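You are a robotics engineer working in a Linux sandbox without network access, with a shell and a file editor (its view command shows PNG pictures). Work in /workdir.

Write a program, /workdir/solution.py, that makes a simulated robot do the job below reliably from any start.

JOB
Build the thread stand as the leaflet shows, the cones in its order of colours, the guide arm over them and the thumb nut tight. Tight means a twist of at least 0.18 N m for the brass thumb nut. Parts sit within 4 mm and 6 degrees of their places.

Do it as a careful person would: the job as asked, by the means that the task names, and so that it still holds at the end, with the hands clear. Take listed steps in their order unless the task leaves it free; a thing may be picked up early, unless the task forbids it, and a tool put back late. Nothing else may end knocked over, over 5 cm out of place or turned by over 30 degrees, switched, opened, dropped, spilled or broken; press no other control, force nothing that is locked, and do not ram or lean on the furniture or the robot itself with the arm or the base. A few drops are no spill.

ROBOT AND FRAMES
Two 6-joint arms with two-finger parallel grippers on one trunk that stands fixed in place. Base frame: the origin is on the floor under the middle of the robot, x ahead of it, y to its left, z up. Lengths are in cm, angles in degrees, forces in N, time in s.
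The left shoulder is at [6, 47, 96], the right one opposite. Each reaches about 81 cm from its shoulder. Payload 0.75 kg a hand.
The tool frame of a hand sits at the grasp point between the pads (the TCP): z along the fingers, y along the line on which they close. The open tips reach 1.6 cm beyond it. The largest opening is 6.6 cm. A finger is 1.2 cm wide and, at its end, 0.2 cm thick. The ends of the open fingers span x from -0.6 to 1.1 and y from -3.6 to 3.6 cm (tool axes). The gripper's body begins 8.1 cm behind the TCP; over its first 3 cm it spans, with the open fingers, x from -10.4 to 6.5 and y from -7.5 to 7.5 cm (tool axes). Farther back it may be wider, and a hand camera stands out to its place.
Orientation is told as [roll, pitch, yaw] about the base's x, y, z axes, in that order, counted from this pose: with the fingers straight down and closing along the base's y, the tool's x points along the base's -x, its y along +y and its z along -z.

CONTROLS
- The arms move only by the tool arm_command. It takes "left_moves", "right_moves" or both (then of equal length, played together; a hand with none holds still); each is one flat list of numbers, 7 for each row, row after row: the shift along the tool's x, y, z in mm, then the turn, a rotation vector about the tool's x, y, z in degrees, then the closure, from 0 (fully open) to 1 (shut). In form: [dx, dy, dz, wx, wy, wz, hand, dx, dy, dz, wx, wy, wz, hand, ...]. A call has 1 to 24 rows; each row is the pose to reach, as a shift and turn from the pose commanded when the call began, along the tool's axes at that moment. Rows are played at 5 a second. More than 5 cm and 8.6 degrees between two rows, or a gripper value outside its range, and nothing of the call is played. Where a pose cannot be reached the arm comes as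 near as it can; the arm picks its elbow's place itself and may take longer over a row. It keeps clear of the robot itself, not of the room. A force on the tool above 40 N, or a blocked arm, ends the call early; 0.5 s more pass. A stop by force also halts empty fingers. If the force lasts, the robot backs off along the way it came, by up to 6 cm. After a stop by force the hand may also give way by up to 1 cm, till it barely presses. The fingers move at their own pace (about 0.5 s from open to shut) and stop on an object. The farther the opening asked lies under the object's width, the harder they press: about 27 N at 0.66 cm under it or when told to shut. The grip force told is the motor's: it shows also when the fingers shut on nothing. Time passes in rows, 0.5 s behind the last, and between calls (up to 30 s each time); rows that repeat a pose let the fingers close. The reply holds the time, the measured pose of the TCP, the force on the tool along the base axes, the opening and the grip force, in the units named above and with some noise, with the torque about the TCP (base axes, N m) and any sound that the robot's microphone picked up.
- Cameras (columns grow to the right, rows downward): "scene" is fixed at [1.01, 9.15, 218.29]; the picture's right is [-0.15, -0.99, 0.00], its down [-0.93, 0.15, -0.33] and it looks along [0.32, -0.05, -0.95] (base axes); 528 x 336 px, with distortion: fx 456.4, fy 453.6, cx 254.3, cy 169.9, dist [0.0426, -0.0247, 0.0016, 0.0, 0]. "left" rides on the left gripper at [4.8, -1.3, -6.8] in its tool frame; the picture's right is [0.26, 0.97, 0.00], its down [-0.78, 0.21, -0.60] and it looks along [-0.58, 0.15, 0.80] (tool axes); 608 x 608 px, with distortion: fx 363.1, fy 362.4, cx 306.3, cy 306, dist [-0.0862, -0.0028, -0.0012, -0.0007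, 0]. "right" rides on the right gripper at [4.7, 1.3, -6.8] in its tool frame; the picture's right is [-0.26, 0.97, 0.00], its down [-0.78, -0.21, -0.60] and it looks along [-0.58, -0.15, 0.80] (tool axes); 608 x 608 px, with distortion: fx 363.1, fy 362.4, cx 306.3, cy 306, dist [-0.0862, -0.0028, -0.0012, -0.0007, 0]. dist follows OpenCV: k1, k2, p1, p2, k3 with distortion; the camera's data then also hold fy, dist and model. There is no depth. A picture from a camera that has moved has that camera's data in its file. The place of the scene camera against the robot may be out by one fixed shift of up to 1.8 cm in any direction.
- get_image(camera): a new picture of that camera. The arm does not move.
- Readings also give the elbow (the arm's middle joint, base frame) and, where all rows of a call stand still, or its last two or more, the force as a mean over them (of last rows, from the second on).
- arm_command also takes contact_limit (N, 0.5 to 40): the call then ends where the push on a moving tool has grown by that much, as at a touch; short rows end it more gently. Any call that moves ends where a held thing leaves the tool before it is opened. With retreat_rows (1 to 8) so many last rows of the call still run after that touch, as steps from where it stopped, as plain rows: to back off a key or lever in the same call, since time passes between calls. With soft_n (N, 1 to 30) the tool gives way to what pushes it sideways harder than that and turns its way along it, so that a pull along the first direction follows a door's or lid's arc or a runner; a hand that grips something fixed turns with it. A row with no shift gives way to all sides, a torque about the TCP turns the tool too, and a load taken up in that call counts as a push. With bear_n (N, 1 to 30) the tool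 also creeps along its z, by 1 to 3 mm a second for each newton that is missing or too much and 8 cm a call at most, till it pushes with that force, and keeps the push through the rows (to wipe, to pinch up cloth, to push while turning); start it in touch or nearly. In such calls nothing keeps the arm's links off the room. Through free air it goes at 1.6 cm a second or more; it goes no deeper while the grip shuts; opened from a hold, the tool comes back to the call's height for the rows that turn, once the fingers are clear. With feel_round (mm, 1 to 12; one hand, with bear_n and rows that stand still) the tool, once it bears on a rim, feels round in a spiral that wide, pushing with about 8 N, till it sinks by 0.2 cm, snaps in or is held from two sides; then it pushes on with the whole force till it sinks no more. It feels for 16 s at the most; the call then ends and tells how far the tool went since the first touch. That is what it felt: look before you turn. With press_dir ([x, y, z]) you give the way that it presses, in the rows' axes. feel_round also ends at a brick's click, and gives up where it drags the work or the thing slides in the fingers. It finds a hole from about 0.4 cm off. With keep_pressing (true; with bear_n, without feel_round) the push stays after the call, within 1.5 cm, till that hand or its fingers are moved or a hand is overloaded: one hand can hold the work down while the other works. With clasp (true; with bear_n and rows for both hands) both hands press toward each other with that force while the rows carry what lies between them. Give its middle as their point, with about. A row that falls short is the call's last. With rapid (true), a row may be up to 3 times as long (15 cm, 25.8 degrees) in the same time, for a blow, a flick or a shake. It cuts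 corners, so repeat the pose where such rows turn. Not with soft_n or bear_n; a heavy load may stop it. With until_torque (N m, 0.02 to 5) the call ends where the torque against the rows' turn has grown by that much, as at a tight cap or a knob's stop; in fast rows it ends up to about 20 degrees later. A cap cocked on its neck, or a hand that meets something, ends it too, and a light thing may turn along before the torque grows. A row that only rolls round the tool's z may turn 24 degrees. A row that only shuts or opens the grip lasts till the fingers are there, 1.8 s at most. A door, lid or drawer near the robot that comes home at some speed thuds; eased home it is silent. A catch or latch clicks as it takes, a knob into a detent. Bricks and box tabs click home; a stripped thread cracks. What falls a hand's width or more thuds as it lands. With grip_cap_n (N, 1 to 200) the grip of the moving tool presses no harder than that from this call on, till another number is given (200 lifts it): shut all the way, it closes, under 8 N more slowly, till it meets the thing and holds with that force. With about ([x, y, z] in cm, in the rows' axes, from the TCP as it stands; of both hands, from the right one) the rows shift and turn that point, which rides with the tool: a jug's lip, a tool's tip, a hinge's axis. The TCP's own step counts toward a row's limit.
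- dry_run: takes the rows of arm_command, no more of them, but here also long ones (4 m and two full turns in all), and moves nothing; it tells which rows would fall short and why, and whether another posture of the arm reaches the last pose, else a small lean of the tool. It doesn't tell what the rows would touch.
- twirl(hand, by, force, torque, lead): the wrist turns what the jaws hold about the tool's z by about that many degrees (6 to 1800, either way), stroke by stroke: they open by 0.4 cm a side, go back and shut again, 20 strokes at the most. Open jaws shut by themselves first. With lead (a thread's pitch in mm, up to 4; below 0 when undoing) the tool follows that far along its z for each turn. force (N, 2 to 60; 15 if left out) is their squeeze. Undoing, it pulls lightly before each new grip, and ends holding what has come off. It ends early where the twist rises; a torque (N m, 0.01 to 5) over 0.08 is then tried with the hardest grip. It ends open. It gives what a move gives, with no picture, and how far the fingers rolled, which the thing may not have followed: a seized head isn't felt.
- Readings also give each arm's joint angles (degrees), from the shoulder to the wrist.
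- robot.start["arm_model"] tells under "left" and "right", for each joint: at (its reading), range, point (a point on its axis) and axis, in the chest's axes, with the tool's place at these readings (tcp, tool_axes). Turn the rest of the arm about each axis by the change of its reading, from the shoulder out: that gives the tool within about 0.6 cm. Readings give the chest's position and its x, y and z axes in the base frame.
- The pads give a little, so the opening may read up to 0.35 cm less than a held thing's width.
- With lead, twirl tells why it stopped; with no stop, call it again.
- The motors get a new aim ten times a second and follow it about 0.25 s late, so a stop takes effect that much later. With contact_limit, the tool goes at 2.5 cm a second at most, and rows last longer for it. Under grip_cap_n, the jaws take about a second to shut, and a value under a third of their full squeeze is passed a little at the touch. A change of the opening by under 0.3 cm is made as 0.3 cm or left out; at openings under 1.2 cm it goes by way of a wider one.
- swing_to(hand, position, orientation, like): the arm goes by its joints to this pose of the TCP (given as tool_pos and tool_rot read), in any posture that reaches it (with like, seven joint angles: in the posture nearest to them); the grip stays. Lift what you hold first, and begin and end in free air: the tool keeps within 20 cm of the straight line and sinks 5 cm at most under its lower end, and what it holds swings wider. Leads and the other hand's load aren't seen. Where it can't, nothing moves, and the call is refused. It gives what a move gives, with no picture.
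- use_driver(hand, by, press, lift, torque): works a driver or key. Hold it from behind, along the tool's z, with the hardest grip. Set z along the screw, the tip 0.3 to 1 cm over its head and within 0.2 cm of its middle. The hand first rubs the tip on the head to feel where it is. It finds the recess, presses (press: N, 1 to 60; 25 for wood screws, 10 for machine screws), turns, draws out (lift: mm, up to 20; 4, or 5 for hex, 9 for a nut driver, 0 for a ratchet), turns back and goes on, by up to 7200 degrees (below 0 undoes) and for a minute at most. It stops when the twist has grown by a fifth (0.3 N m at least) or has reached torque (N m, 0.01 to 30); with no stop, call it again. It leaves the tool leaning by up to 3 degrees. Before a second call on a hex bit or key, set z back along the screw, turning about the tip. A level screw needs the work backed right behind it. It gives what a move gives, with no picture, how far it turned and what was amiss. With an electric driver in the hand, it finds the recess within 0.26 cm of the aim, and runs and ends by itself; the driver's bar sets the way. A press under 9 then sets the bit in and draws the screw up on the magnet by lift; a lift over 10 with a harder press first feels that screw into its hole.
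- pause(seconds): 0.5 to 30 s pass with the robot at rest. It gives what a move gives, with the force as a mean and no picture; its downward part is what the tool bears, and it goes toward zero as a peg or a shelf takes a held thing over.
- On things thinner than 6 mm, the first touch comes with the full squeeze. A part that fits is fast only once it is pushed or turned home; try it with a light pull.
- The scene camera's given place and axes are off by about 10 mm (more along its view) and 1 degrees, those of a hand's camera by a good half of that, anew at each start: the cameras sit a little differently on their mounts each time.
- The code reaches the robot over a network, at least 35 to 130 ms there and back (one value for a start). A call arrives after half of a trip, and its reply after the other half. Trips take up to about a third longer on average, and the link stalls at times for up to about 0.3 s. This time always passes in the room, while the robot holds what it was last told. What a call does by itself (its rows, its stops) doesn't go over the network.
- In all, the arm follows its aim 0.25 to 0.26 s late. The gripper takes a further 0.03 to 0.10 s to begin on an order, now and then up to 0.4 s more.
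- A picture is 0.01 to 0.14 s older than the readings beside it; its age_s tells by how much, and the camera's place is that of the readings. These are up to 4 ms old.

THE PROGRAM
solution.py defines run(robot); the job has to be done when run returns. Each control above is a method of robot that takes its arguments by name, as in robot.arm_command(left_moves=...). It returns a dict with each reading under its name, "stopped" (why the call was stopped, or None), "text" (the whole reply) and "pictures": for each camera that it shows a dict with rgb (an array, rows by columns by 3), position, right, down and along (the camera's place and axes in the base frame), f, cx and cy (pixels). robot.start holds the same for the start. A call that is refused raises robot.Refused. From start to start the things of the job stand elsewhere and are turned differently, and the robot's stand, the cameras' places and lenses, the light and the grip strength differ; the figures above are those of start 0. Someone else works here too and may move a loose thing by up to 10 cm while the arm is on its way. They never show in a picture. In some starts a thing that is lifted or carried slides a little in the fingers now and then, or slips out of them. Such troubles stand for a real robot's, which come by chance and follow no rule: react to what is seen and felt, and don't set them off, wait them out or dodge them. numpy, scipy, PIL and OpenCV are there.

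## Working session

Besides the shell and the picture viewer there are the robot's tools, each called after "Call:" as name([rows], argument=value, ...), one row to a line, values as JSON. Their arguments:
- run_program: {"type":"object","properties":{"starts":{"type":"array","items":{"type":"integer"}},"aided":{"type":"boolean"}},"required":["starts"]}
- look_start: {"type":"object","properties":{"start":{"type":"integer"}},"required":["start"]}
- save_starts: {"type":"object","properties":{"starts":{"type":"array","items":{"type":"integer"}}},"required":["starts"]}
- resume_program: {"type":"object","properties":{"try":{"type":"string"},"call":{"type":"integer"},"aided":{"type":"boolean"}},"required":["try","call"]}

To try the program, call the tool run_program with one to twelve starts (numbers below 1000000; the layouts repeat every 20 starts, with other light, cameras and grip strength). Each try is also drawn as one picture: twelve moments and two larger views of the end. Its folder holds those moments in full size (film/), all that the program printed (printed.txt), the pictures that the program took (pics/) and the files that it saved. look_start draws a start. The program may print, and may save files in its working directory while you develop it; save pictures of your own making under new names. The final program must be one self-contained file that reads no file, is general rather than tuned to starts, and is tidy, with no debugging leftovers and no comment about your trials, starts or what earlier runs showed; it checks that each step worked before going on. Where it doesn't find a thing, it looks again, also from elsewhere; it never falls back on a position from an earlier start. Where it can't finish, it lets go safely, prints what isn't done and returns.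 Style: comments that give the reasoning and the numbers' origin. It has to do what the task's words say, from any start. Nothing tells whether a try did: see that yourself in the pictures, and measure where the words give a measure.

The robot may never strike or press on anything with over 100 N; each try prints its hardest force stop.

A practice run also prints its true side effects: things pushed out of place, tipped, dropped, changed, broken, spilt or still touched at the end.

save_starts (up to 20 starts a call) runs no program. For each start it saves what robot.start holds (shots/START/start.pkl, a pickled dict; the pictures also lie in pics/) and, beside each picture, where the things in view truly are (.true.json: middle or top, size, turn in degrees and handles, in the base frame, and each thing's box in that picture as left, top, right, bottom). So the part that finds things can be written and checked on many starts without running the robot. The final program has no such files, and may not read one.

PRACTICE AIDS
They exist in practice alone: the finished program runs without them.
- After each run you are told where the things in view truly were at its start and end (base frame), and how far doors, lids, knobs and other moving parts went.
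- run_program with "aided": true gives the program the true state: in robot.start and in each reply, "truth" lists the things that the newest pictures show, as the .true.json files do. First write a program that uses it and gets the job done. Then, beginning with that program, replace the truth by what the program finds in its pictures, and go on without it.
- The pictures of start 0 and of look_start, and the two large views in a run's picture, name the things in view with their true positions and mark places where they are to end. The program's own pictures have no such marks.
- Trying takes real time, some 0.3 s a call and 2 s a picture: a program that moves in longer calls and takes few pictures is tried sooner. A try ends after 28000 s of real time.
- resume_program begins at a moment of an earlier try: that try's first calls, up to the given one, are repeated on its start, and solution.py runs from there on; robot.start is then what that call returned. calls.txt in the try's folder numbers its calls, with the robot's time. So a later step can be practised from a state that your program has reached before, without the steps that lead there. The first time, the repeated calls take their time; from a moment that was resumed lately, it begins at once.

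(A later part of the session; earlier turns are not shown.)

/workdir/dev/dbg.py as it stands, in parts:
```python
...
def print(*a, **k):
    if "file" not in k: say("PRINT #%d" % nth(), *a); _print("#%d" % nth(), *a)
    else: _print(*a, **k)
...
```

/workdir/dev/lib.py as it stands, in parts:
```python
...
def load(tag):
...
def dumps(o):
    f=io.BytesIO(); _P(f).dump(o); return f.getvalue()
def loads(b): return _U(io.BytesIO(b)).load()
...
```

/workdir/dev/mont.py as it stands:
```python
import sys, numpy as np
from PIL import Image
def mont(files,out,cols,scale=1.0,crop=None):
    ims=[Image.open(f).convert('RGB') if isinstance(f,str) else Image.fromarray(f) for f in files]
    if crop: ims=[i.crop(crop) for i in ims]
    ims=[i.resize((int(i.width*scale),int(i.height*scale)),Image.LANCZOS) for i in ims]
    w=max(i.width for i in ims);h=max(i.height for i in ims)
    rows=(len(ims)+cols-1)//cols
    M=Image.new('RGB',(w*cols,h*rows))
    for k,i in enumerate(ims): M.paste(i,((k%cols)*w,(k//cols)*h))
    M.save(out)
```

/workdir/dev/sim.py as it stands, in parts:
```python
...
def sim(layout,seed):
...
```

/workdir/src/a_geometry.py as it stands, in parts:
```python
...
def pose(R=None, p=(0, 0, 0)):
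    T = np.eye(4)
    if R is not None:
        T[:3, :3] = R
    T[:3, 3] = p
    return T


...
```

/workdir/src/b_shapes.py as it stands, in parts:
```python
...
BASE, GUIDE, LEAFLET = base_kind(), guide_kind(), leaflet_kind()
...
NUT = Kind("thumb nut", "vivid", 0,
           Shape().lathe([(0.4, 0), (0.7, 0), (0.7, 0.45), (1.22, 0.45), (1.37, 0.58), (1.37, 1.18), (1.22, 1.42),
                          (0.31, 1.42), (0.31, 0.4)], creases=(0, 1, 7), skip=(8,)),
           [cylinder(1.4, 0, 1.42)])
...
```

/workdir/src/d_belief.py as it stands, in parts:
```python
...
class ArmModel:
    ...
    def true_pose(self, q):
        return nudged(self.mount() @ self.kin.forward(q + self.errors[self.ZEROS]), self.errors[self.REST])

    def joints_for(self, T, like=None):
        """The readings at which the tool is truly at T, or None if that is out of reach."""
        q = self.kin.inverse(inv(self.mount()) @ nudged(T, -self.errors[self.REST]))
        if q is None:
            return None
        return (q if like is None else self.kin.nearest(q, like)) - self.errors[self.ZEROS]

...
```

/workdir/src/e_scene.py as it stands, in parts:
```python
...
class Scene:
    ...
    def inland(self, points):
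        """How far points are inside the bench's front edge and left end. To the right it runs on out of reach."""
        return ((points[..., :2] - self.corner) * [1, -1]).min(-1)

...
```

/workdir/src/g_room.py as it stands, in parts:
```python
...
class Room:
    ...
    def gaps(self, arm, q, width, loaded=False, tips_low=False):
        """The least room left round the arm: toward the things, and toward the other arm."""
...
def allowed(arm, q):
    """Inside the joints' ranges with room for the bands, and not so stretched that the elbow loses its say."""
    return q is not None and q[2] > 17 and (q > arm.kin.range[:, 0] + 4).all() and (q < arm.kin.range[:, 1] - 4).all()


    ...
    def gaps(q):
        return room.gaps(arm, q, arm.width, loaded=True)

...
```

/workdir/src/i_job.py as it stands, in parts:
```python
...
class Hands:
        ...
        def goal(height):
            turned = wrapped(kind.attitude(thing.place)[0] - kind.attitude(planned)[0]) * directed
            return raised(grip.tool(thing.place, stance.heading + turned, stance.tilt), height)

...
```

```bash
cd /workdir; cat src/h_plan.py; cat dev/sim.py; cat dev/m11.py; diff dev/m11.py dev/m12.py
```

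```text
# ---------------------------------------------------------------------------------------------
# Planning: which arm takes a part, by what grip, with what tilt and heading
# ---------------------------------------------------------------------------------------------

PAD = np.array([0.33, 0.0, 1.0])  # middle of the pads' ends in the tool's frame, 0.65 cm behind the tips
TIPS = np.array([[-0.16, 0.0, 1.65], [0.83, 0.0, 1.65]])  # the corners of those ends
SLACK = 1.5  # how much wider than a part the fingers open round it


class Grip:
    """The pads' place on a part, its width there, and the hand's heading against the part (None: any)."""

    def __init__(self, point, width, facing=None, cost=0.0):
        self.point, self.width, self.facing, self.cost = np.array(point, float), width, facing, cost

    def fits(self, width):
        return self.width - 0.55 < width < self.width + 0.3  # the pads give by up to 0.35 cm

    def tool(self, place, heading, tilt):
        R = grip_axes(heading, tilt)
        return pose(R, apply(place, self.point) - R @ PAD)


# The finger tips stay 0.3 cm above whatever lies under them. Tall parts are taken near the top, from
# where they hang straight; the guide arm as near to its hub and to its weight's middle as reach allows.
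GRIPS = {
    SPINDLE: [Grip((0, 0, 8.2), 0.8)],
    DISH: [Grip((0, 0, 1.35), 2.0)],
    SLEEVE: [Grip((0, 0, 2.1), 2.95)],
    CONE: [Grip((0, 0, 7.4), 4.4)],
    NUT: [Grip((0, 0, 1.1), 2.74)],
    MAST: [Grip((0, 0, 17.6), 1.2, 0), Grip((0, 0, 20.1), 0.78, 0, 0.5)]
    + [Grip((0, 0, 21.7), 0.58, f, 2.0) for f in (30, 45, 60)],
    GUIDE: [Grip((-3.3, 0, 1.05), 1.2, f) for f in (0, 180)] + [Grip((0, 0, 1.2), 2.4, f, 0.3) for f in (0, 180)]
    + [Grip((-SOCKET_X, y, 1.05), 1.4, f, 0.5 + 0.15 * abs(y)) for y in (-5, -2.2, 2.2, 5) for f in (90, -90)],
}
TILTS = (0, 10, 20, 28, 36, 43, 50, 56, 64, 72)
# Grips for turning a fallen part over: the jaws close along the axis of the turn, and the finger tips have to
# clear the bench before and after it. That takes a grip of its own for a flat part that is upside down.
# A part that has rolled up against something is fetched away by its ends.
HOLDS = {
    DISH: [Grip((0, 0, 0.3), 6.0)],
    SLEEVE: [Grip((0, 0, 1.6), 3.0)] + [Grip((0, 0, 1.6), 3.2, f) for f in (90, -90)],
    CONE: [Grip((0, 0, 5.5), 4.7)],
    NUT: [Grip((0, 0, z), 2.74) for z in (0.4, 1.05)] + [Grip((0, 0, 0.71), 1.42, f) for f in (90, -90)],
    GUIDE: [Grip((0, 0, z), 2.4, f) for z in (0.7, 1.1) for f in (0, 180)],
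}
# The leans at which a part can be let go on the bench, by its outline. From the first one it ends upright.
RESTS = {DISH: (50, 150), SLEEVE: (0, 90, 180), CONE: (0, 96), NUT: (0, 90, 180), GUIDE: (0, -90, -174)}


class Seat:
    """Where a part is to go: `height` up the axis of a frame on its parent (of the room, without one).
    At each of the `entries`, the highest first, its foot has to find a hole or a peg."""

    def __init__(self, parent, frame, height, *entries):
        self.parent, self.frame, self.height, self.entries = parent, frame, height, entries
        self.entry = max(entries, default=height)

    def at(self, height):
        return (self.parent.world if self.parent else np.eye(4)) @ self.frame @ pose(None, UP * height)

    @property
    def place(self):
        return self.at(self.height)

    def linked(self):
        return self.parent.frame(self.frame @ pose(None, UP * self.height))


class Stance:
    """A way to come straight down on a place with a grip."""

    def __init__(self, arm, grip, heading, tilt, joints, cost):
        self.arm, self.grip, self.heading, self.tilt, self.joints, self.cost = arm, grip, heading, tilt, joints, cost


def stance(arm, room, grip, place, heading, tilt, rise):
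    """Judge one way to stand over a place, from the grip itself up to `rise`; None if it won't do."""
    tool, joints = grip.tool(place, heading, tilt), []
    for height in np.linspace(0, rise, math.ceil(rise / 3) + 1):
        joints.append(arm.joints_for(raised(tool, height), joints[-1] if joints else None))
        if not allowed(arm, joints[-1]):
            return None
    joints = np.array(joints)
    straight, stretch = np.abs(joints[:, 4]).min(), joints[:, 2].min()
    # With the wrist nearly straight, two of its joints would have to whirl to keep the tool's axes.
    if straight < 9 or np.abs(np.diff(joints, axis=0)).max() > 22:
        return None
    gap = np.inf
    for q in joints:
        gap = min(gap, room.gap(arm, q, grip.width + SLACK, tips_low=True))
        if gap < 0.15:
            return None
    # Each term is about 1 where a stance begins to be a nuisance. An elbow under 28 degrees can't make fine steps.
    cost = (tilt / 45) ** 2 + 3 * max(1.3 - gap, 0) ** 2 + max(20 - straight, 0) / 12
    cost += max(45 - stretch, 0) ** 2 / 400 + max(28 - stretch, 0) / 2
    return Stance(arm, grip, heading, tilt, joints, cost + np.abs(joints[0, [3, 5]]).sum() / 250)


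def best_stance(arm, room, kind, grip, place, tilt, rise):
    if grip.facing is None:
        headings = bearing(place[:3, 3] - arm.kin.shoulder) + np.arange(-100, 101, 12.5)
    else:
        headings = bearing(place[:3, 0]) + grip.facing + np.arange(0, 360, kind.symmetry)
    options = (stance(arm, room, grip, place, heading, tilt, rise) for heading in headings)
    return min(filter(None, options), key=lambda option: option.cost, default=None)


def stances(arms, room, kind, place, seat=None):
    """The best stance over a place for each arm, grip and tilt that has one."""
    found = {}
    for arm, grip, tilt in itertools.product(arms, GRIPS[kind], TILTS):
        found[arm, grip, tilt] = best_stance(arm, room, kind, grip, place, tilt, max(hover(kind, grip), clearing(seat)))
    return {key: option for key, option in found.items() if option}


def turning_stances(arms, room, kind, place):
    """The best stance at a part in any attitude for each arm, hold and tilt against the part's own axis.

    At the bench the hand's body leaves it tilts from -43 to 51 degrees. Those that are tried take in -41 and 49,
    which make a quarter turn between them."""
    heading, lean = kind.attitude(place)
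    lean = next((rest for rest in (*RESTS[kind], 0, 180) if abs(wrapped(rest - lean)) < FLAT), lean)
    found, floor = {}, kind.heights(place).min()
    holds = [grip for grip in HOLDS[kind] if lean == 90 or grip.facing not in (90, -90)]
    for arm, grip, against in itertools.product(arms, holds, range(-171, 180, 10)):
        for facing in range(0, 360, 180 if lean % 180 else 20) if grip.facing is None else [grip.facing]:
            tilt = wrapped(against + (lean if facing else -lean))
            if abs(tilt) < 90 and apply(grip.tool(place, heading + facing, tilt), TIPS)[:, 2].min() > floor + 0.12:
                option = stance(arm, room, grip, place, heading + facing, tilt, hover(kind, grip, place))
                if option and option.cost <= found.get((arm, grip, against), option).cost:
                    found[arm, grip, against] = option
    return found


def best_carry(taking, giving):
    """The cheapest pair of stances that share arm, grip and tilt against the part."""
    pairs = [(taking[key].cost + giving[key].cost + key[1].cost, taking[key], giving[key])
             for key in taking if key in giving]
    return min(pairs, key=lambda pair: pair[0], default=(np.inf, None, None))


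def hover(kind, grip, place=np.eye(4)):
    """How far above its grip the hand waits, with the finger tips 2.8 cm over the part."""
    return kind.heights(place).max() - apply(place, grip.point)[2] + 3.5


def clearing(seat):
    """How far a part has to rise to be 2 cm clear of its seat."""
    return 2 + (seat.entry - seat.height if seat else 0)


def sweep(arm, room, grip, place, tilt):
    """The headings, highest first, through which a tilted hand can swing round an upright axis."""
    middle = bearing(place[:3, 3] - arm.kin.shoulder)

    def within_reach(heading):
        joints = [arm.joints_for(raised(grip.tool(place, heading, tilt), height)) for height in (0, 1)]
        return all(allowed(arm, q) and q[2] > 28 and abs(q[4]) > 14 and room.gap(arm, q, grip.width + SLACK) > 1
                   for q in joints)

    sides = [list(itertools.takewhile(within_reach, middle + way * np.arange(0, 70, 3.5))) for way in (1, -1)]
    return np.array(sides[0][:0:-1] + sides[1])


"""Planner-only simulation from a post-survey checkpoint. usage: sim.py seed0 seed1 [layouts]; seed 0 = no perturbation"""
from lib import *
CK={int(d.split('start')[1])%20:os.path.basename(d)+'/ck_spindle.pkl' for d in sorted(glob.glob('/workdir/runs/028_*')+glob.glob('/workdir/runs/030_*'))}
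OUT=[]; G={}
import lib
def print(*a): OUT.append(" ".join(map(str,a)))
lib.print=print
def _play(s,commands):
    s.command=commands[-1]; q=s.q
    for _ in range(3): q=s.command-s.band(q,s.way)
    s.q=q; s.width=s.grip.width-0.1 if s.closure>0.99 else s.opening
def _swing(s,q,splits=3): s.command,s.way=s.swing_command(q,s.q); s.q=q; s.synced=True
Arm.play,Arm.swing,Arm.learn=_play,_swing,lambda *a:None
Arm.settle=lambda s,goal,*a,**k: s.line(goal)
class FS: pass
def _look(job,*arms):
    f=FS(); f.seen=set(job.scene.things)
    for t in job.scene.things:
        t.sightings+=1
        if t in G.get('moved',{}): t.place=G['moved'].pop(t)
        t.misses=0
    return [f]
Hands.look=_look; Hands.check_load=lambda *a,**k:None; Hands.blind_side=lambda *a: np.array([.01,0,0])
def disturb(job,thing):
    rng=G['rng']
    for _ in range(200):
        p=pose(None,rz(rng.uniform(0,360))[:,0]*rng.uniform(3,10))@thing.place@pose(rz(rng.uniform(-20,20)))
        pts=apply(p,thing.kind.shape.points[::3])
        if pts[:,0].min()>24.5 and pts[:,1].max()<36 and pts[:,1].min()>-42 and Room(job.scene,[thing]).distances(np.c_[pts,np.zeros(len(pts))]).min()>1.0:
            G['moved']={thing:p}; print('MOVED',thing.kind.name,thing.place[:2,3].round(),p[:2,3].round()); return
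_take=Hands.take
def take(job,thing,st):
    if not thing.seat:
        G['n']-=1
        if G['n']==0: disturb(job,thing)
    G['takes']+=1; G['worst']=max(G['worst'],st.cost); _take(job,thing,st)
Hands.take=take
_put=Hands.put
def put(job,seat,st):
    G['worst']=max(G['worst'],st.cost)
    if not seat.parent: print('relay',st.arm.load.kind.name,seat.place[:2,3].round())
    if not job.watcher and seat.parent: print('unwatched',st.arm.load.kind.name)
    return _put(job,seat,st)
Hands.put=put
def sim(layout,seed):
    job,=unpickle(CK[layout]); OUT.clear(); t0=time.process_time()
    G.update(rng=np.random.default_rng(100*seed+layout),takes=0,worst=0,moved={}); G['n']=G['rng'].integers(1,12) if seed else -1
    if seed:
        for a in job.arms: a.errors[a.ZEROS]+=G['rng'].normal(0,[.7,.7,.7,2,2,2])
    ok='ok  '
    try:
        for kind in STEPS: job.install(kind)
        Spanner(job,job.scene.one(NUT))
    except Trouble as t: ok='FAIL'; print(t)
    msgs=[m for i,m in enumerate(OUT) if m not in OUT[:i]]
    sys.stdout.write('%s L%d s%d takes %d worst %.1f cpu %.0f | %s\n'%(ok,layout,seed,G['takes'],G['worst'],time.process_time()-t0,'; '.join(msgs))); sys.stdout.flush()
    return job
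if __name__=='__main__':
    for seed in range(int(sys.argv[1]),int(sys.argv[2])):
        for layout in list(map(int,sys.argv[3:])) or range(20): sim(layout,seed)
def dropper(kinds, count, seed):
    """Drops parts on purpose, somewhere on the way to their seats."""
    left, rng, real_put = {k: count for k in kinds}, np.random.default_rng(seed), Hands.put
    def put(job, seat, stance):
        arm = stance.arm; k = arm.load.kind
        if seat.parent and left.get(k):
            left[k] -= 1
            goal = arm.joints_for(job.tool_over(seat, stance, seat.entry + 2))
            path = [arm.q] + route(arm, goal, job.room_for(arm), job.rng)
            s = rng.uniform(0.1, 0.6) * (len(path) - 1); i = int(s)
            for q in path[1:i + 1] + [path[i] + (s - i) * (path[i + 1] - path[i])]: arm.swing(q)
            say("DROP #%d" % nth(), tag(arm.load), arm.load.middle)
            arm.set_opening(arm.grip.width + 0.6); arm.set_opening(0); arm.check_grip()
        return real_put(job, seat, stance)
    Hands.put = put
15a16,19
> def main(robot):
>     job, = restore("/workdir/runs/033_start202/ck_nut.pkl", 540)
>     dropper([NUT], 5, 0); globals()["SPARE_TRIES"] = 30
>     job.install(NUT)
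```

```bash
cd /workdir/dev; cat > /tmp/s4.py <<'EOF'
import sys; sys.path.insert(0,'/workdir/dev')
from sim import *
_route=lib.route
def route2(arm,goal,room,rng):
    p=_route(arm,goal,room,rng)
    if p and arm.load and arm.load.kind in (NUT,GUIDE):
        w=sys.stdout.write
        w('%s %s from %s to %s\n'%(arm.load.kind.name,arm.side,arm.q.round(),goal.round()))
        for q in [arm.q]+p:
            T=arm.true_pose(q); w('   %s inl %.0f q %s gaps %s\n'%(T[:3,3].round(),room.inland(T[:3,3]),q.round(),room.gaps(arm,q,arm.width,loaded=True).round(1)))
        open('/tmp/route_%s_%d.pkl'%(arm.load.kind.name[:3],L),'wb').write(dumps((arm,goal,room)))
    return p
lib.route=route2
for L in map(int,sys.argv[1:]): sim(L,0)
EOF
(./py /tmp/s4.py 2 8 > /tmp/o1.txt 2>&1 &  ./py /tmp/s4.py 4 9 > /tmp/o2.txt 2>&1; wait); cat /tmp/o1.txt /tmp/o2.txt; cat lib.py
```

```text
guide arm right from [ 36.  23. 129.  76. -20. -57.] to [ 53.  40.  47. -32.  69.  51.]
   [ 44. -28.   5.] inl 14 q [ 36.  23. 129.  76. -20. -57.] gaps [ 2.8 31.9]
   [ 43. -28.  12.] inl 13 q [ 37.   9. 129. 116. -22. -99.] gaps [ 6.7 29.9]
   [ 55. -19.  33.] inl 25 q [ 29.   7. 102.  29.   6.   4.] gaps [13.7 16. ]
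   [49. -8. 30.] inl 19 q [ 53.  28.  60. -32.  68.  53.] gaps [5.4 4.1]
   [52. -5. 27.] inl 22 q [ 53.  40.  47. -32.  69.  51.] gaps [1.8 2.3]
thumb nut right from [ 61.  39.  90. -20.  23.  25.] to [42. 45. 35. -3. 70. -4.]
   [37.  0.  5.] inl 7 q [ 61.  39.  90. -20.  23.  25.] gaps [2.8 3. ]
   [31. -9. 17.] inl 1 q [ 62.   9. 114. -18.  28.  24.] gaps [11.7  9.2]
   [ 55. -20.  35.] inl 25 q [ 35.  13.  76. -20.  49.   7.] gaps [13.4 14.5]
   [ 49. -10.  35.] inl 19 q [42. 23. 56. -3. 70. -4.] gaps [11.6  8.2]
   [55. -5. 27.] inl 25 q [42. 45. 35. -3. 70. -4.] gaps [1.8 2.7]
ok   L2 s0 takes 15 worst 2.3 cpu 56 | 
guide arm right from [ 44.  18. 128. -36.  34. 107.] to [ 45.  40.  41.  14.  84. -47.]
   [ 34. -29.   5.] inl 10 q [ 44.  18. 128. -36.  34. 107.] gaps [ 2.  15.9]
   [ 34. -29.  12.] inl 10 q [ 44.   8. 126. -28.  45.  97.] gaps [ 6.2 14.8]
   [ 48. -22.  27.] inl 24 q [32. 11. 87. -5. 59. 50.] gaps [ 9.4 16. ]
   [44. -2. 30.] inl 19 q [ 45.  44.  27.  14.  93. -45.] gaps [5.1 3.4]
   [44. -2. 27.] inl 19 q [ 45.  40.  41.  14.  84. -47.] gaps [1.8 4.1]
thumb nut left from [ 67.  44.  83. -40.  27.  65.] to [46. 37. 52.  1. 56.  2.]
   [34. -6.  5.] inl 9 q [ 67.  44.  83. -40.  27.  65.] gaps [2.8 2.9]
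   [28.  5. 17.] inl 4 q [ 69.  13. 110. -36.  31.  63.] gaps [ 8.5 10.2]
   [52. 14. 49.] inl 23 q [ 38.   5.  75. -13.  34.  45.] gaps [18.  20.6]
   [47.  4. 30.] inl 22 q [46. 24. 68.  1. 53.  2.] gaps [6.3 7.2]
   [50.  0. 27.] inl 25 q [46. 37. 52.  1. 56.  2.] gaps [1.8 4.6]
ok   L8 s0 takes 15 worst 2.0 cpu 70 | 
guide arm right from [ 20.  15. 133.  41.  27. -98.] to [ 44.  41.  39.  15.  85. -45.]
   [ 34. -30.   5.] inl 11 q [ 20.  15. 133.  41.  27. -98.] gaps [ 2.8 20.3]
   [ 34. -30.  11.] inl 11 q [ 20.   4. 131.  30.  38. -85.] gaps [ 7.8 19.2]
   [ 41. -10.  28.] inl 18 q [ 40.  14.  86.  18.  55. -58.] gaps [7.1 2.1]
   [42. -5. 31.] inl 18 q [ 44.  32.  48.  15.  86. -45.] gaps [5.7 2.7]
   [44. -2. 27.] inl 21 q [ 44.  41.  39.  15.  85. -45.] gaps [1.8 4.2]
thumb nut left from [ 60.  42.  87.  40.  24. -64.] to [49. 36. 53. -5. 53.  3.]
   [31. -5.  5.] inl 7 q [ 60.  42.  87.  40.  24. -64.] gaps [2.7 4.4]
   [26.  5. 17.] inl 3 q [ 58.  12. 113.  35.  28. -60.] gaps [ 9.4 11.5]
   [48. 12. 34.] inl 24 q [ 39.  11.  84.   8.  41. -34.] gaps [10.6 15.8]
   [44.  6. 35.] inl 21 q [49. 17. 68. -5. 57.  4.] gaps [11.6 10.6]
   [50.  0. 27.] inl 26 q [49. 36. 53. -5. 53.  3.] gaps [1.8 4.6]
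ok   L4 s0 takes 15 worst 1.4 cpu 67 | 
guide arm right from [ 40.  39.  88. -17.  69. 147.] to [ 45.  43.  36.  13.  88. -41.]
   [ 42. -23.   5.] inl 17 q [ 40.  39.  88. -17.  69. 147.] gaps [ 2.1 10.4]
   [ 42. -23.  18.] inl 17 q [ 40.  27.  82. -15.  86. 142.] gaps [ 4.6 11.6]
   [ 49. -19.  24.] inl 25 q [ 36.  29.  65. -11.  82.  63.] gaps [ 7.8 13.4]
   [44. -2. 29.] inl 19 q [ 45.  47.  24.  13.  95. -39.] gaps [4.2 3.7]
   [44. -2. 27.] inl 20 q [ 45.  43.  36.  13.  88. -41.] gaps [1.8 4.1]
thumb nut right from [ 61.  45.  81.  39.  28. -59.] to [47. 37. 51. -2. 56.  4.]
   [29.  8.  5.] inl 5 q [ 61.  45.  81.  39.  28. -59.] gaps [2.8 4.8]
   [25. -2.  9.] inl 0 q [ 60.  24. 112.  57.  23. -79.] gaps [ 5.3 11.4]
   [ 42. -16.  25.] inl 17 q [ 37.  15.  84.   9.  70. -34.] gaps [ 5.2 15.1]
   [50.  0. 34.] inl 25 q [47. 42. 29. -2. 74.  4.] gaps [8.8 3.9]
   [50.  0. 27.] inl 25 q [47. 37. 51. -2. 56.  4.] gaps [1.8 4.4]
ok   L9 s0 takes 15 worst 1.6 cpu 67 | 
import glob,pickle,os,sys,time,json
from PIL import Image
SRC=sorted(glob.glob('/workdir/src/*.py'))
for _f in SRC: exec(compile(open(_f).read(),_f,'exec'))
from mont import mont
np.set_printoptions(precision=2,suppress=True,linewidth=170)
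def rundir(tag): return sorted(glob.glob(f'/workdir/runs/{tag}'+('' if 'start' in tag else '*')))[0]
def load(tag):
    d=rundir(tag); log=pickle.load(open(d+'/log.pkl','rb'))
    files=sorted(glob.glob(d+'/pics/*.png'),key=lambda f:int(os.path.basename(f).split('_')[0]))
    files=[f for f in files if not os.path.basename(f).startswith('000')]; k=0
    for c in log[0][2].get('pictures',{}): log[0][2]['pictures'][c]['file']=f'{d}/pics/000_{c}.png'
    for name,kw,r in log[1:]:
        for c,p in (r.get('pictures') or {}).items():
            if k<len(files): p['file']=files[k]
            k+=1
    return log
def withrgb(p):
    p=dict(p); p['rgb']=np.array(Image.open(p['file']).convert('RGB')); return p
def overlay(shot,scale=1,crop=None,extra=()):
    im=cv2.resize(shot.view.rgb.astype(np.uint8),None,fx=scale,fy=scale,interpolation=cv2.INTER_CUBIC)
    for t,f in shot.fits.items():
        if not hasattr(f,'edges'): continue
        ok=t in shot.seen or t=='fingers'
        for p,s in zip(f.edges.motion(f.place)[0],f.edges.support):
            cv2.circle(im,tuple(np.round(((p+.5)*scale-.5)*8).astype(int)),6,((0,255,0) if s>.4 else (255,0,0)) if ok else (0,120,255),-1,cv2.LINE_AA,3)
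    for P,c in extra:
        for p in shot.pixels(P): cv2.circle(im,tuple(np.round(((p+.5)*scale-.5)*8).astype(int)),6,c,-1,cv2.LINE_AA,3)
    im=im[::-1,::-1]
    if crop: im=im[int(crop[1]*scale):int(crop[3]*scale),int(crop[0]*scale):int(crop[2]*scale)]
    return np.ascontiguousarray(im)
NAMES={'spindle':SPINDLE,'cone dish':DISH,'tapered sleeve':SLEEVE,'overlock cone':CONE,'square mast':MAST,'brass thumb nut':NUT,'thread guide arm':GUIDE,'thread stand leaflet':LEAFLET}
def truth_places(truth):
    out=[]
    for t in truth:
        if t['name'] not in NAMES: continue
        k=NAMES[t['name']]; c=np.array(t['centre'][:2]+[t['foot_top_z'][0]-74]); R=np.eye(3)
        if k is GUIDE: R=rz(t['yaw']+90); c=c+R@[2.75,0,0]
        if k is LEAFLET: R=rz(t['yaw']+90); c=c-R@[9.65,0,0]
        out.append((k,pose(R,c)))
        if k is MAST: out+=[(BASE,pose(None,c+[-5.5,34.5,-.6])),(RACK,pose(None,c+[0,7,-.6]))]
    return out
class _U(pickle.Unpickler):
    def persistent_load(self,p): return None if p[0]=='robot' else GRIPS[globals()[p[1]]][p[2]] if p[0]=='grip' else globals()[p[1]]
def unpickle(path): return _U(open('/workdir/runs/'+path,'rb')).load()
def brief(st): return ' '.join('%s%d/h%.0f:%.1f'%(k[0].side[0],k[2],o.heading,o.cost) for k,o in st.items())
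import io
class _P(pickle.Pickler):
    def persistent_id(self,o):
        if isinstance(o,Kind): return ('kind',[k for k,v in globals().items() if v is o and k.isupper()][0])
        if isinstance(o,Grip):
            for k,gs in GRIPS.items():
                if o in gs: return ('grip',self.persistent_id(k)[1],gs.index(o))
def dumps(o):
    f=io.BytesIO(); _P(f).dump(o); return f.getvalue()
def loads(b): return _U(io.BytesIO(b)).load()
Thing.unsure=0
def _corner(sc):
    front=np.argmax(sc.bare[:,np.abs(GRID[0,:,1])<30].mean(1)>.5); end=np.argmax(sc.bare[front:front+30,::-1].mean(0)>.5); return GRID[front,-1-end]
_unp=unpickle
def unpickle(path):
    o=_unp(path)
    if not hasattr(o[0].scene,'corner'): o[0].scene.corner=_corner(o[0].scene)
    return o
```

```bash
cd /workdir/dev; cat > /tmp/s5.py <<'EOF'
import sys; sys.path.insert(0,'/workdir/dev')
from lib import *
for L in (2,8,4,9):
    arm,goal,room=loads(open('/tmp/route_thu_%d.pkl'%L,'rb').read())
    start=arm.q; here,there=(arm.true_pose(q)[:3,3] for q in (start,goal))
    print(L,here,there)
    def over(share,height):
        q = start + share * (goal - start)
        return arm.joints_for(pose(arm.true_pose(q)[:3, :3], [*(here + share * (there - here))[:2], height]), q)
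    for share in (0,.1,.3,.6,.8):
        for h in (5,10,15,20,27,32):
            v=over(share,h)
            print(share,h,None if v is None else (v.round(),allowed(arm,v),room.gaps(arm,v,arm.width,loaded=True).round(1)))
EOF
./py /tmp/s5.py | head -70
```

```text
2 [37.01  0.08  5.12] [55.31 -5.18 27.08]
0 5 (array([ 61.,  39.,  90., -20.,  23.,  25.]), np.True_, array([2.7, 3.1]))
0 10 (array([ 61.,  34.,  89., -16.,  29.,  22.]), np.True_, array([ 7.6, -0.2]))
0 15 (array([ 61.,  29.,  86., -14.,  36.,  19.]), np.True_, array([ 8.1, -1.3]))
0 20 (array([ 61.,  26.,  82., -12.,  44.,  17.]), np.True_, array([ 9.6, -2.1]))
0 27 (array([ 61.,  23.,  73., -11.,  55.,  14.]), np.True_, array([10.9,  1.7]))
0 32 (array([ 61.,  22.,  64., -10.,  65.,  13.]), np.True_, array([13.6,  1.2]))
0.1 5 (array([ 59.,  40.,  88., -21.,  24.,  25.]), np.True_, array([2.7, 2.2]))
0.1 10 (array([ 59.,  35.,  87., -17.,  30.,  22.]), np.True_, array([ 6. , -1.1]))
0.1 15 (array([ 59.,  30.,  84., -15.,  37.,  19.]), np.True_, array([ 6.7, -2.1]))
0.1 20 (array([ 59.,  27.,  80., -13.,  44.,  16.]), np.True_, array([ 7.8, -2.3]))
0.1 27 (array([ 59.,  24.,  71., -12.,  56.,  14.]), np.True_, array([9.2, 0.6]))
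0.1 32 (array([ 59.,  24.,  62., -11.,  66.,  12.]), np.True_, array([12.3,  0.8]))
0.3 5 (array([ 55.,  42.,  84., -20.,  25.,  23.]), np.True_, array([2. , 0.3]))
0.3 10 (array([ 55.,  37.,  83., -17.,  32.,  19.]), np.True_, array([ 2.8, -3. ]))
0.3 15 (array([ 55.,  33.,  80., -15.,  38.,  17.]), np.True_, array([ 3.7, -2.5]))
0.3 20 (array([ 55.,  29.,  76., -13.,  46.,  15.]), np.True_, array([ 4.3, -1.1]))
0.3 27 (array([ 55.,  27.,  66., -12.,  58.,  12.]), np.True_, array([ 6.2, -0.9]))
0.3 32 (array([ 55.,  27.,  56., -11.,  67.,  10.]), np.True_, array([10. ,  0.8]))
0.6 5 (array([ 50.,  46.,  76., -14.,  29.,  14.]), np.True_, array([-2.8,  0.2]))
0.6 10 (array([ 50.,  41.,  75., -12.,  35.,  12.]), np.True_, array([-1.8, -2.9]))
0.6 15 (array([ 50.,  37.,  72., -11.,  42.,  10.]), np.True_, array([-1.6, -1.1]))
0.6 20 (array([ 50.,  34.,  67., -10.,  49.,   9.]), np.True_, array([-0.8, -0.9]))
0.6 27 (array([50., 32., 57., -9., 61.,  7.]), np.True_, array([ 3.5, -0.5]))
0.6 32 (array([50., 34., 44., -8., 72.,  5.]), np.True_, array([8.5, 1.3]))
0.8 5 (array([46., 49., 69., -8., 32.,  5.]), np.True_, array([-2.1,  2.6]))
0.8 10 (array([46., 45., 68., -8., 37.,  4.]), np.True_, array([-1.5,  0.6]))
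0.8 15 (array([46., 41., 65., -7., 44.,  4.]), np.True_, array([-1.5, -2.2]))
0.8 20 (array([46., 38., 60., -7., 52.,  3.]), np.True_, array([-1. , -0.6]))
0.8 27 (array([46., 38., 48., -6., 65.,  2.]), np.True_, array([3. , 1.6]))
0.8 32 (array([46., 41., 31., -6., 78.,  1.]), np.True_, array([7.2, 0.7]))
8 [33.73 -5.77  5.1 ] [50.07  0.09 27.04]
0 5 (array([ 67.,  44.,  83., -40.,  27.,  66.]), np.True_, array([2.7, 3. ]))
0 10 (array([ 67.,  39.,  82., -33.,  32.,  58.]), np.True_, array([ 6.6, -0. ]))
0 15 (array([ 67.,  34.,  80., -28.,  38.,  52.]), np.True_, array([ 7.2, -0.9]))
0 20 (array([ 67.,  31.,  76., -24.,  45.,  46.]), np.True_, array([ 8.1, -1.4]))
0 27 (array([ 67.,  28.,  67., -20.,  55.,  40.]), np.True_, array([9.1, 0.2]))
0 32 (array([ 67.,  28.,  57., -18.,  64.,  36.]), np.True_, array([12.2, -0.1]))
0.1 5 (array([ 66.,  45.,  82., -40.,  28.,  64.]), np.True_, array([2.7, 2.2]))
0.1 10 (array([ 66.,  39.,  81., -33.,  32.,  57.]), np.True_, array([ 5.4, -0.8]))
0.1 15 (array([ 66.,  35.,  79., -28.,  38.,  51.]), np.True_, array([ 5.9, -1.3]))
0.1 20 (array([ 66.,  31.,  75., -24.,  45.,  45.]), np.True_, array([ 6.4, -1.3]))
0.1 27 (array([ 66.,  29.,  66., -20.,  56.,  39.]), np.True_, array([ 7.7, -0.5]))
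0.1 32 (array([ 66.,  29.,  56., -18.,  65.,  35.]), np.True_, array([11.1,  0. ]))
0.3 5 (array([ 62.,  46.,  80., -37.,  28.,  59.]), np.True_, array([1.5, 0.5]))
0.3 10 (array([ 62.,  40.,  79., -31.,  33.,  52.]), np.True_, array([ 2.1, -2.4]))
0.3 15 (array([ 62.,  36.,  77., -26.,  39.,  46.]), np.True_, array([ 3.1, -1.6]))
0.3 20 (array([ 62.,  33.,  73., -23.,  45.,  41.]), np.True_, array([ 3.2, -0.2]))
0.3 27 (array([ 62.,  30.,  63., -19.,  56.,  35.]), np.True_, array([ 5.2, -1.6]))
0.3 32 (array([ 62.,  30.,  53., -17.,  66.,  31.]), np.True_, array([9.4, 0.7]))
0.6 5 (array([ 56.,  47.,  76., -26.,  27.,  42.]), np.True_, array([-2.7,  0.4]))
0.6 10 (array([ 56.,  42.,  75., -22.,  32.,  36.]), np.True_, array([-1.9, -2.3]))
0.6 15 (array([ 56.,  38.,  73., -18.,  38.,  32.]), np.True_, array([-1.7, -0.4]))
0.6 20 (array([ 56.,  35.,  69., -16.,  45.,  29.]), np.True_, array([-1. , -0.5]))
0.6 27 (array([ 56.,  33.,  59., -13.,  57.,  24.]), np.True_, array([ 3.5, -0.3]))
0.6 32 (array([ 56.,  34.,  47., -12.,  67.,  22.]), np.True_, array([8.5, 1.7]))
0.8 5 (array([ 51.,  49.,  74., -15.,  25.,  25.]), np.True_, array([-2.8,  2.6]))
0.8 10 (array([ 51.,  43.,  73., -12.,  30.,  21.]), np.True_, array([-1.7,  0.8]))
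0.8 15 (array([ 51.,  39.,  70., -10.,  37.,  19.]), np.True_, array([-1.2, -0.9]))
0.8 20 (array([51., 36., 66., -8., 44., 17.]), np.True_, array([-1. ,  0.1]))
0.8 27 (array([51., 34., 55., -7., 56., 14.]), np.True_, array([2.8, 2.2]))
0.8 32 (array([51., 36., 43., -6., 67., 13.]), np.True_, array([7.1, 1.9]))
4 [31.06 -5.33  5.08] [49.93  0.01 27.03]
0 5 (array([ 60.,  42.,  87.,  40.,  23., -64.]), np.True_, array([2.7, 4.5]))
0 10 (array([ 60.,  37.,  87.,  32.,  28., -56.]), np.True_, array([4.4, 1.8]))
0 15 (array([ 60.,  32.,  85.,  26.,  34., -48.]), np.True_, array([4.3, 0.9]))
0 20 (array([ 60.,  28.,  81.,  22.,  41., -43.]), np.True_, array([6.4, 0.2]))
0 27 (array([ 60.,  25.,  72.,  17.,  51., -36.]), np.True_, array([11.4,  2.4]))
0 32 (array([ 60.,  24.,  64.,  15.,  60., -32.]), np.True_, array([14.1,  1.5]))
0.1 5 (array([ 58.,  43.,  86.,  41.,  24., -64.]), np.True_, array([1. , 3.3]))Exception ignored on flushing sys.stdout:
BrokenPipeError: [Errno 32] Broken pipe
```

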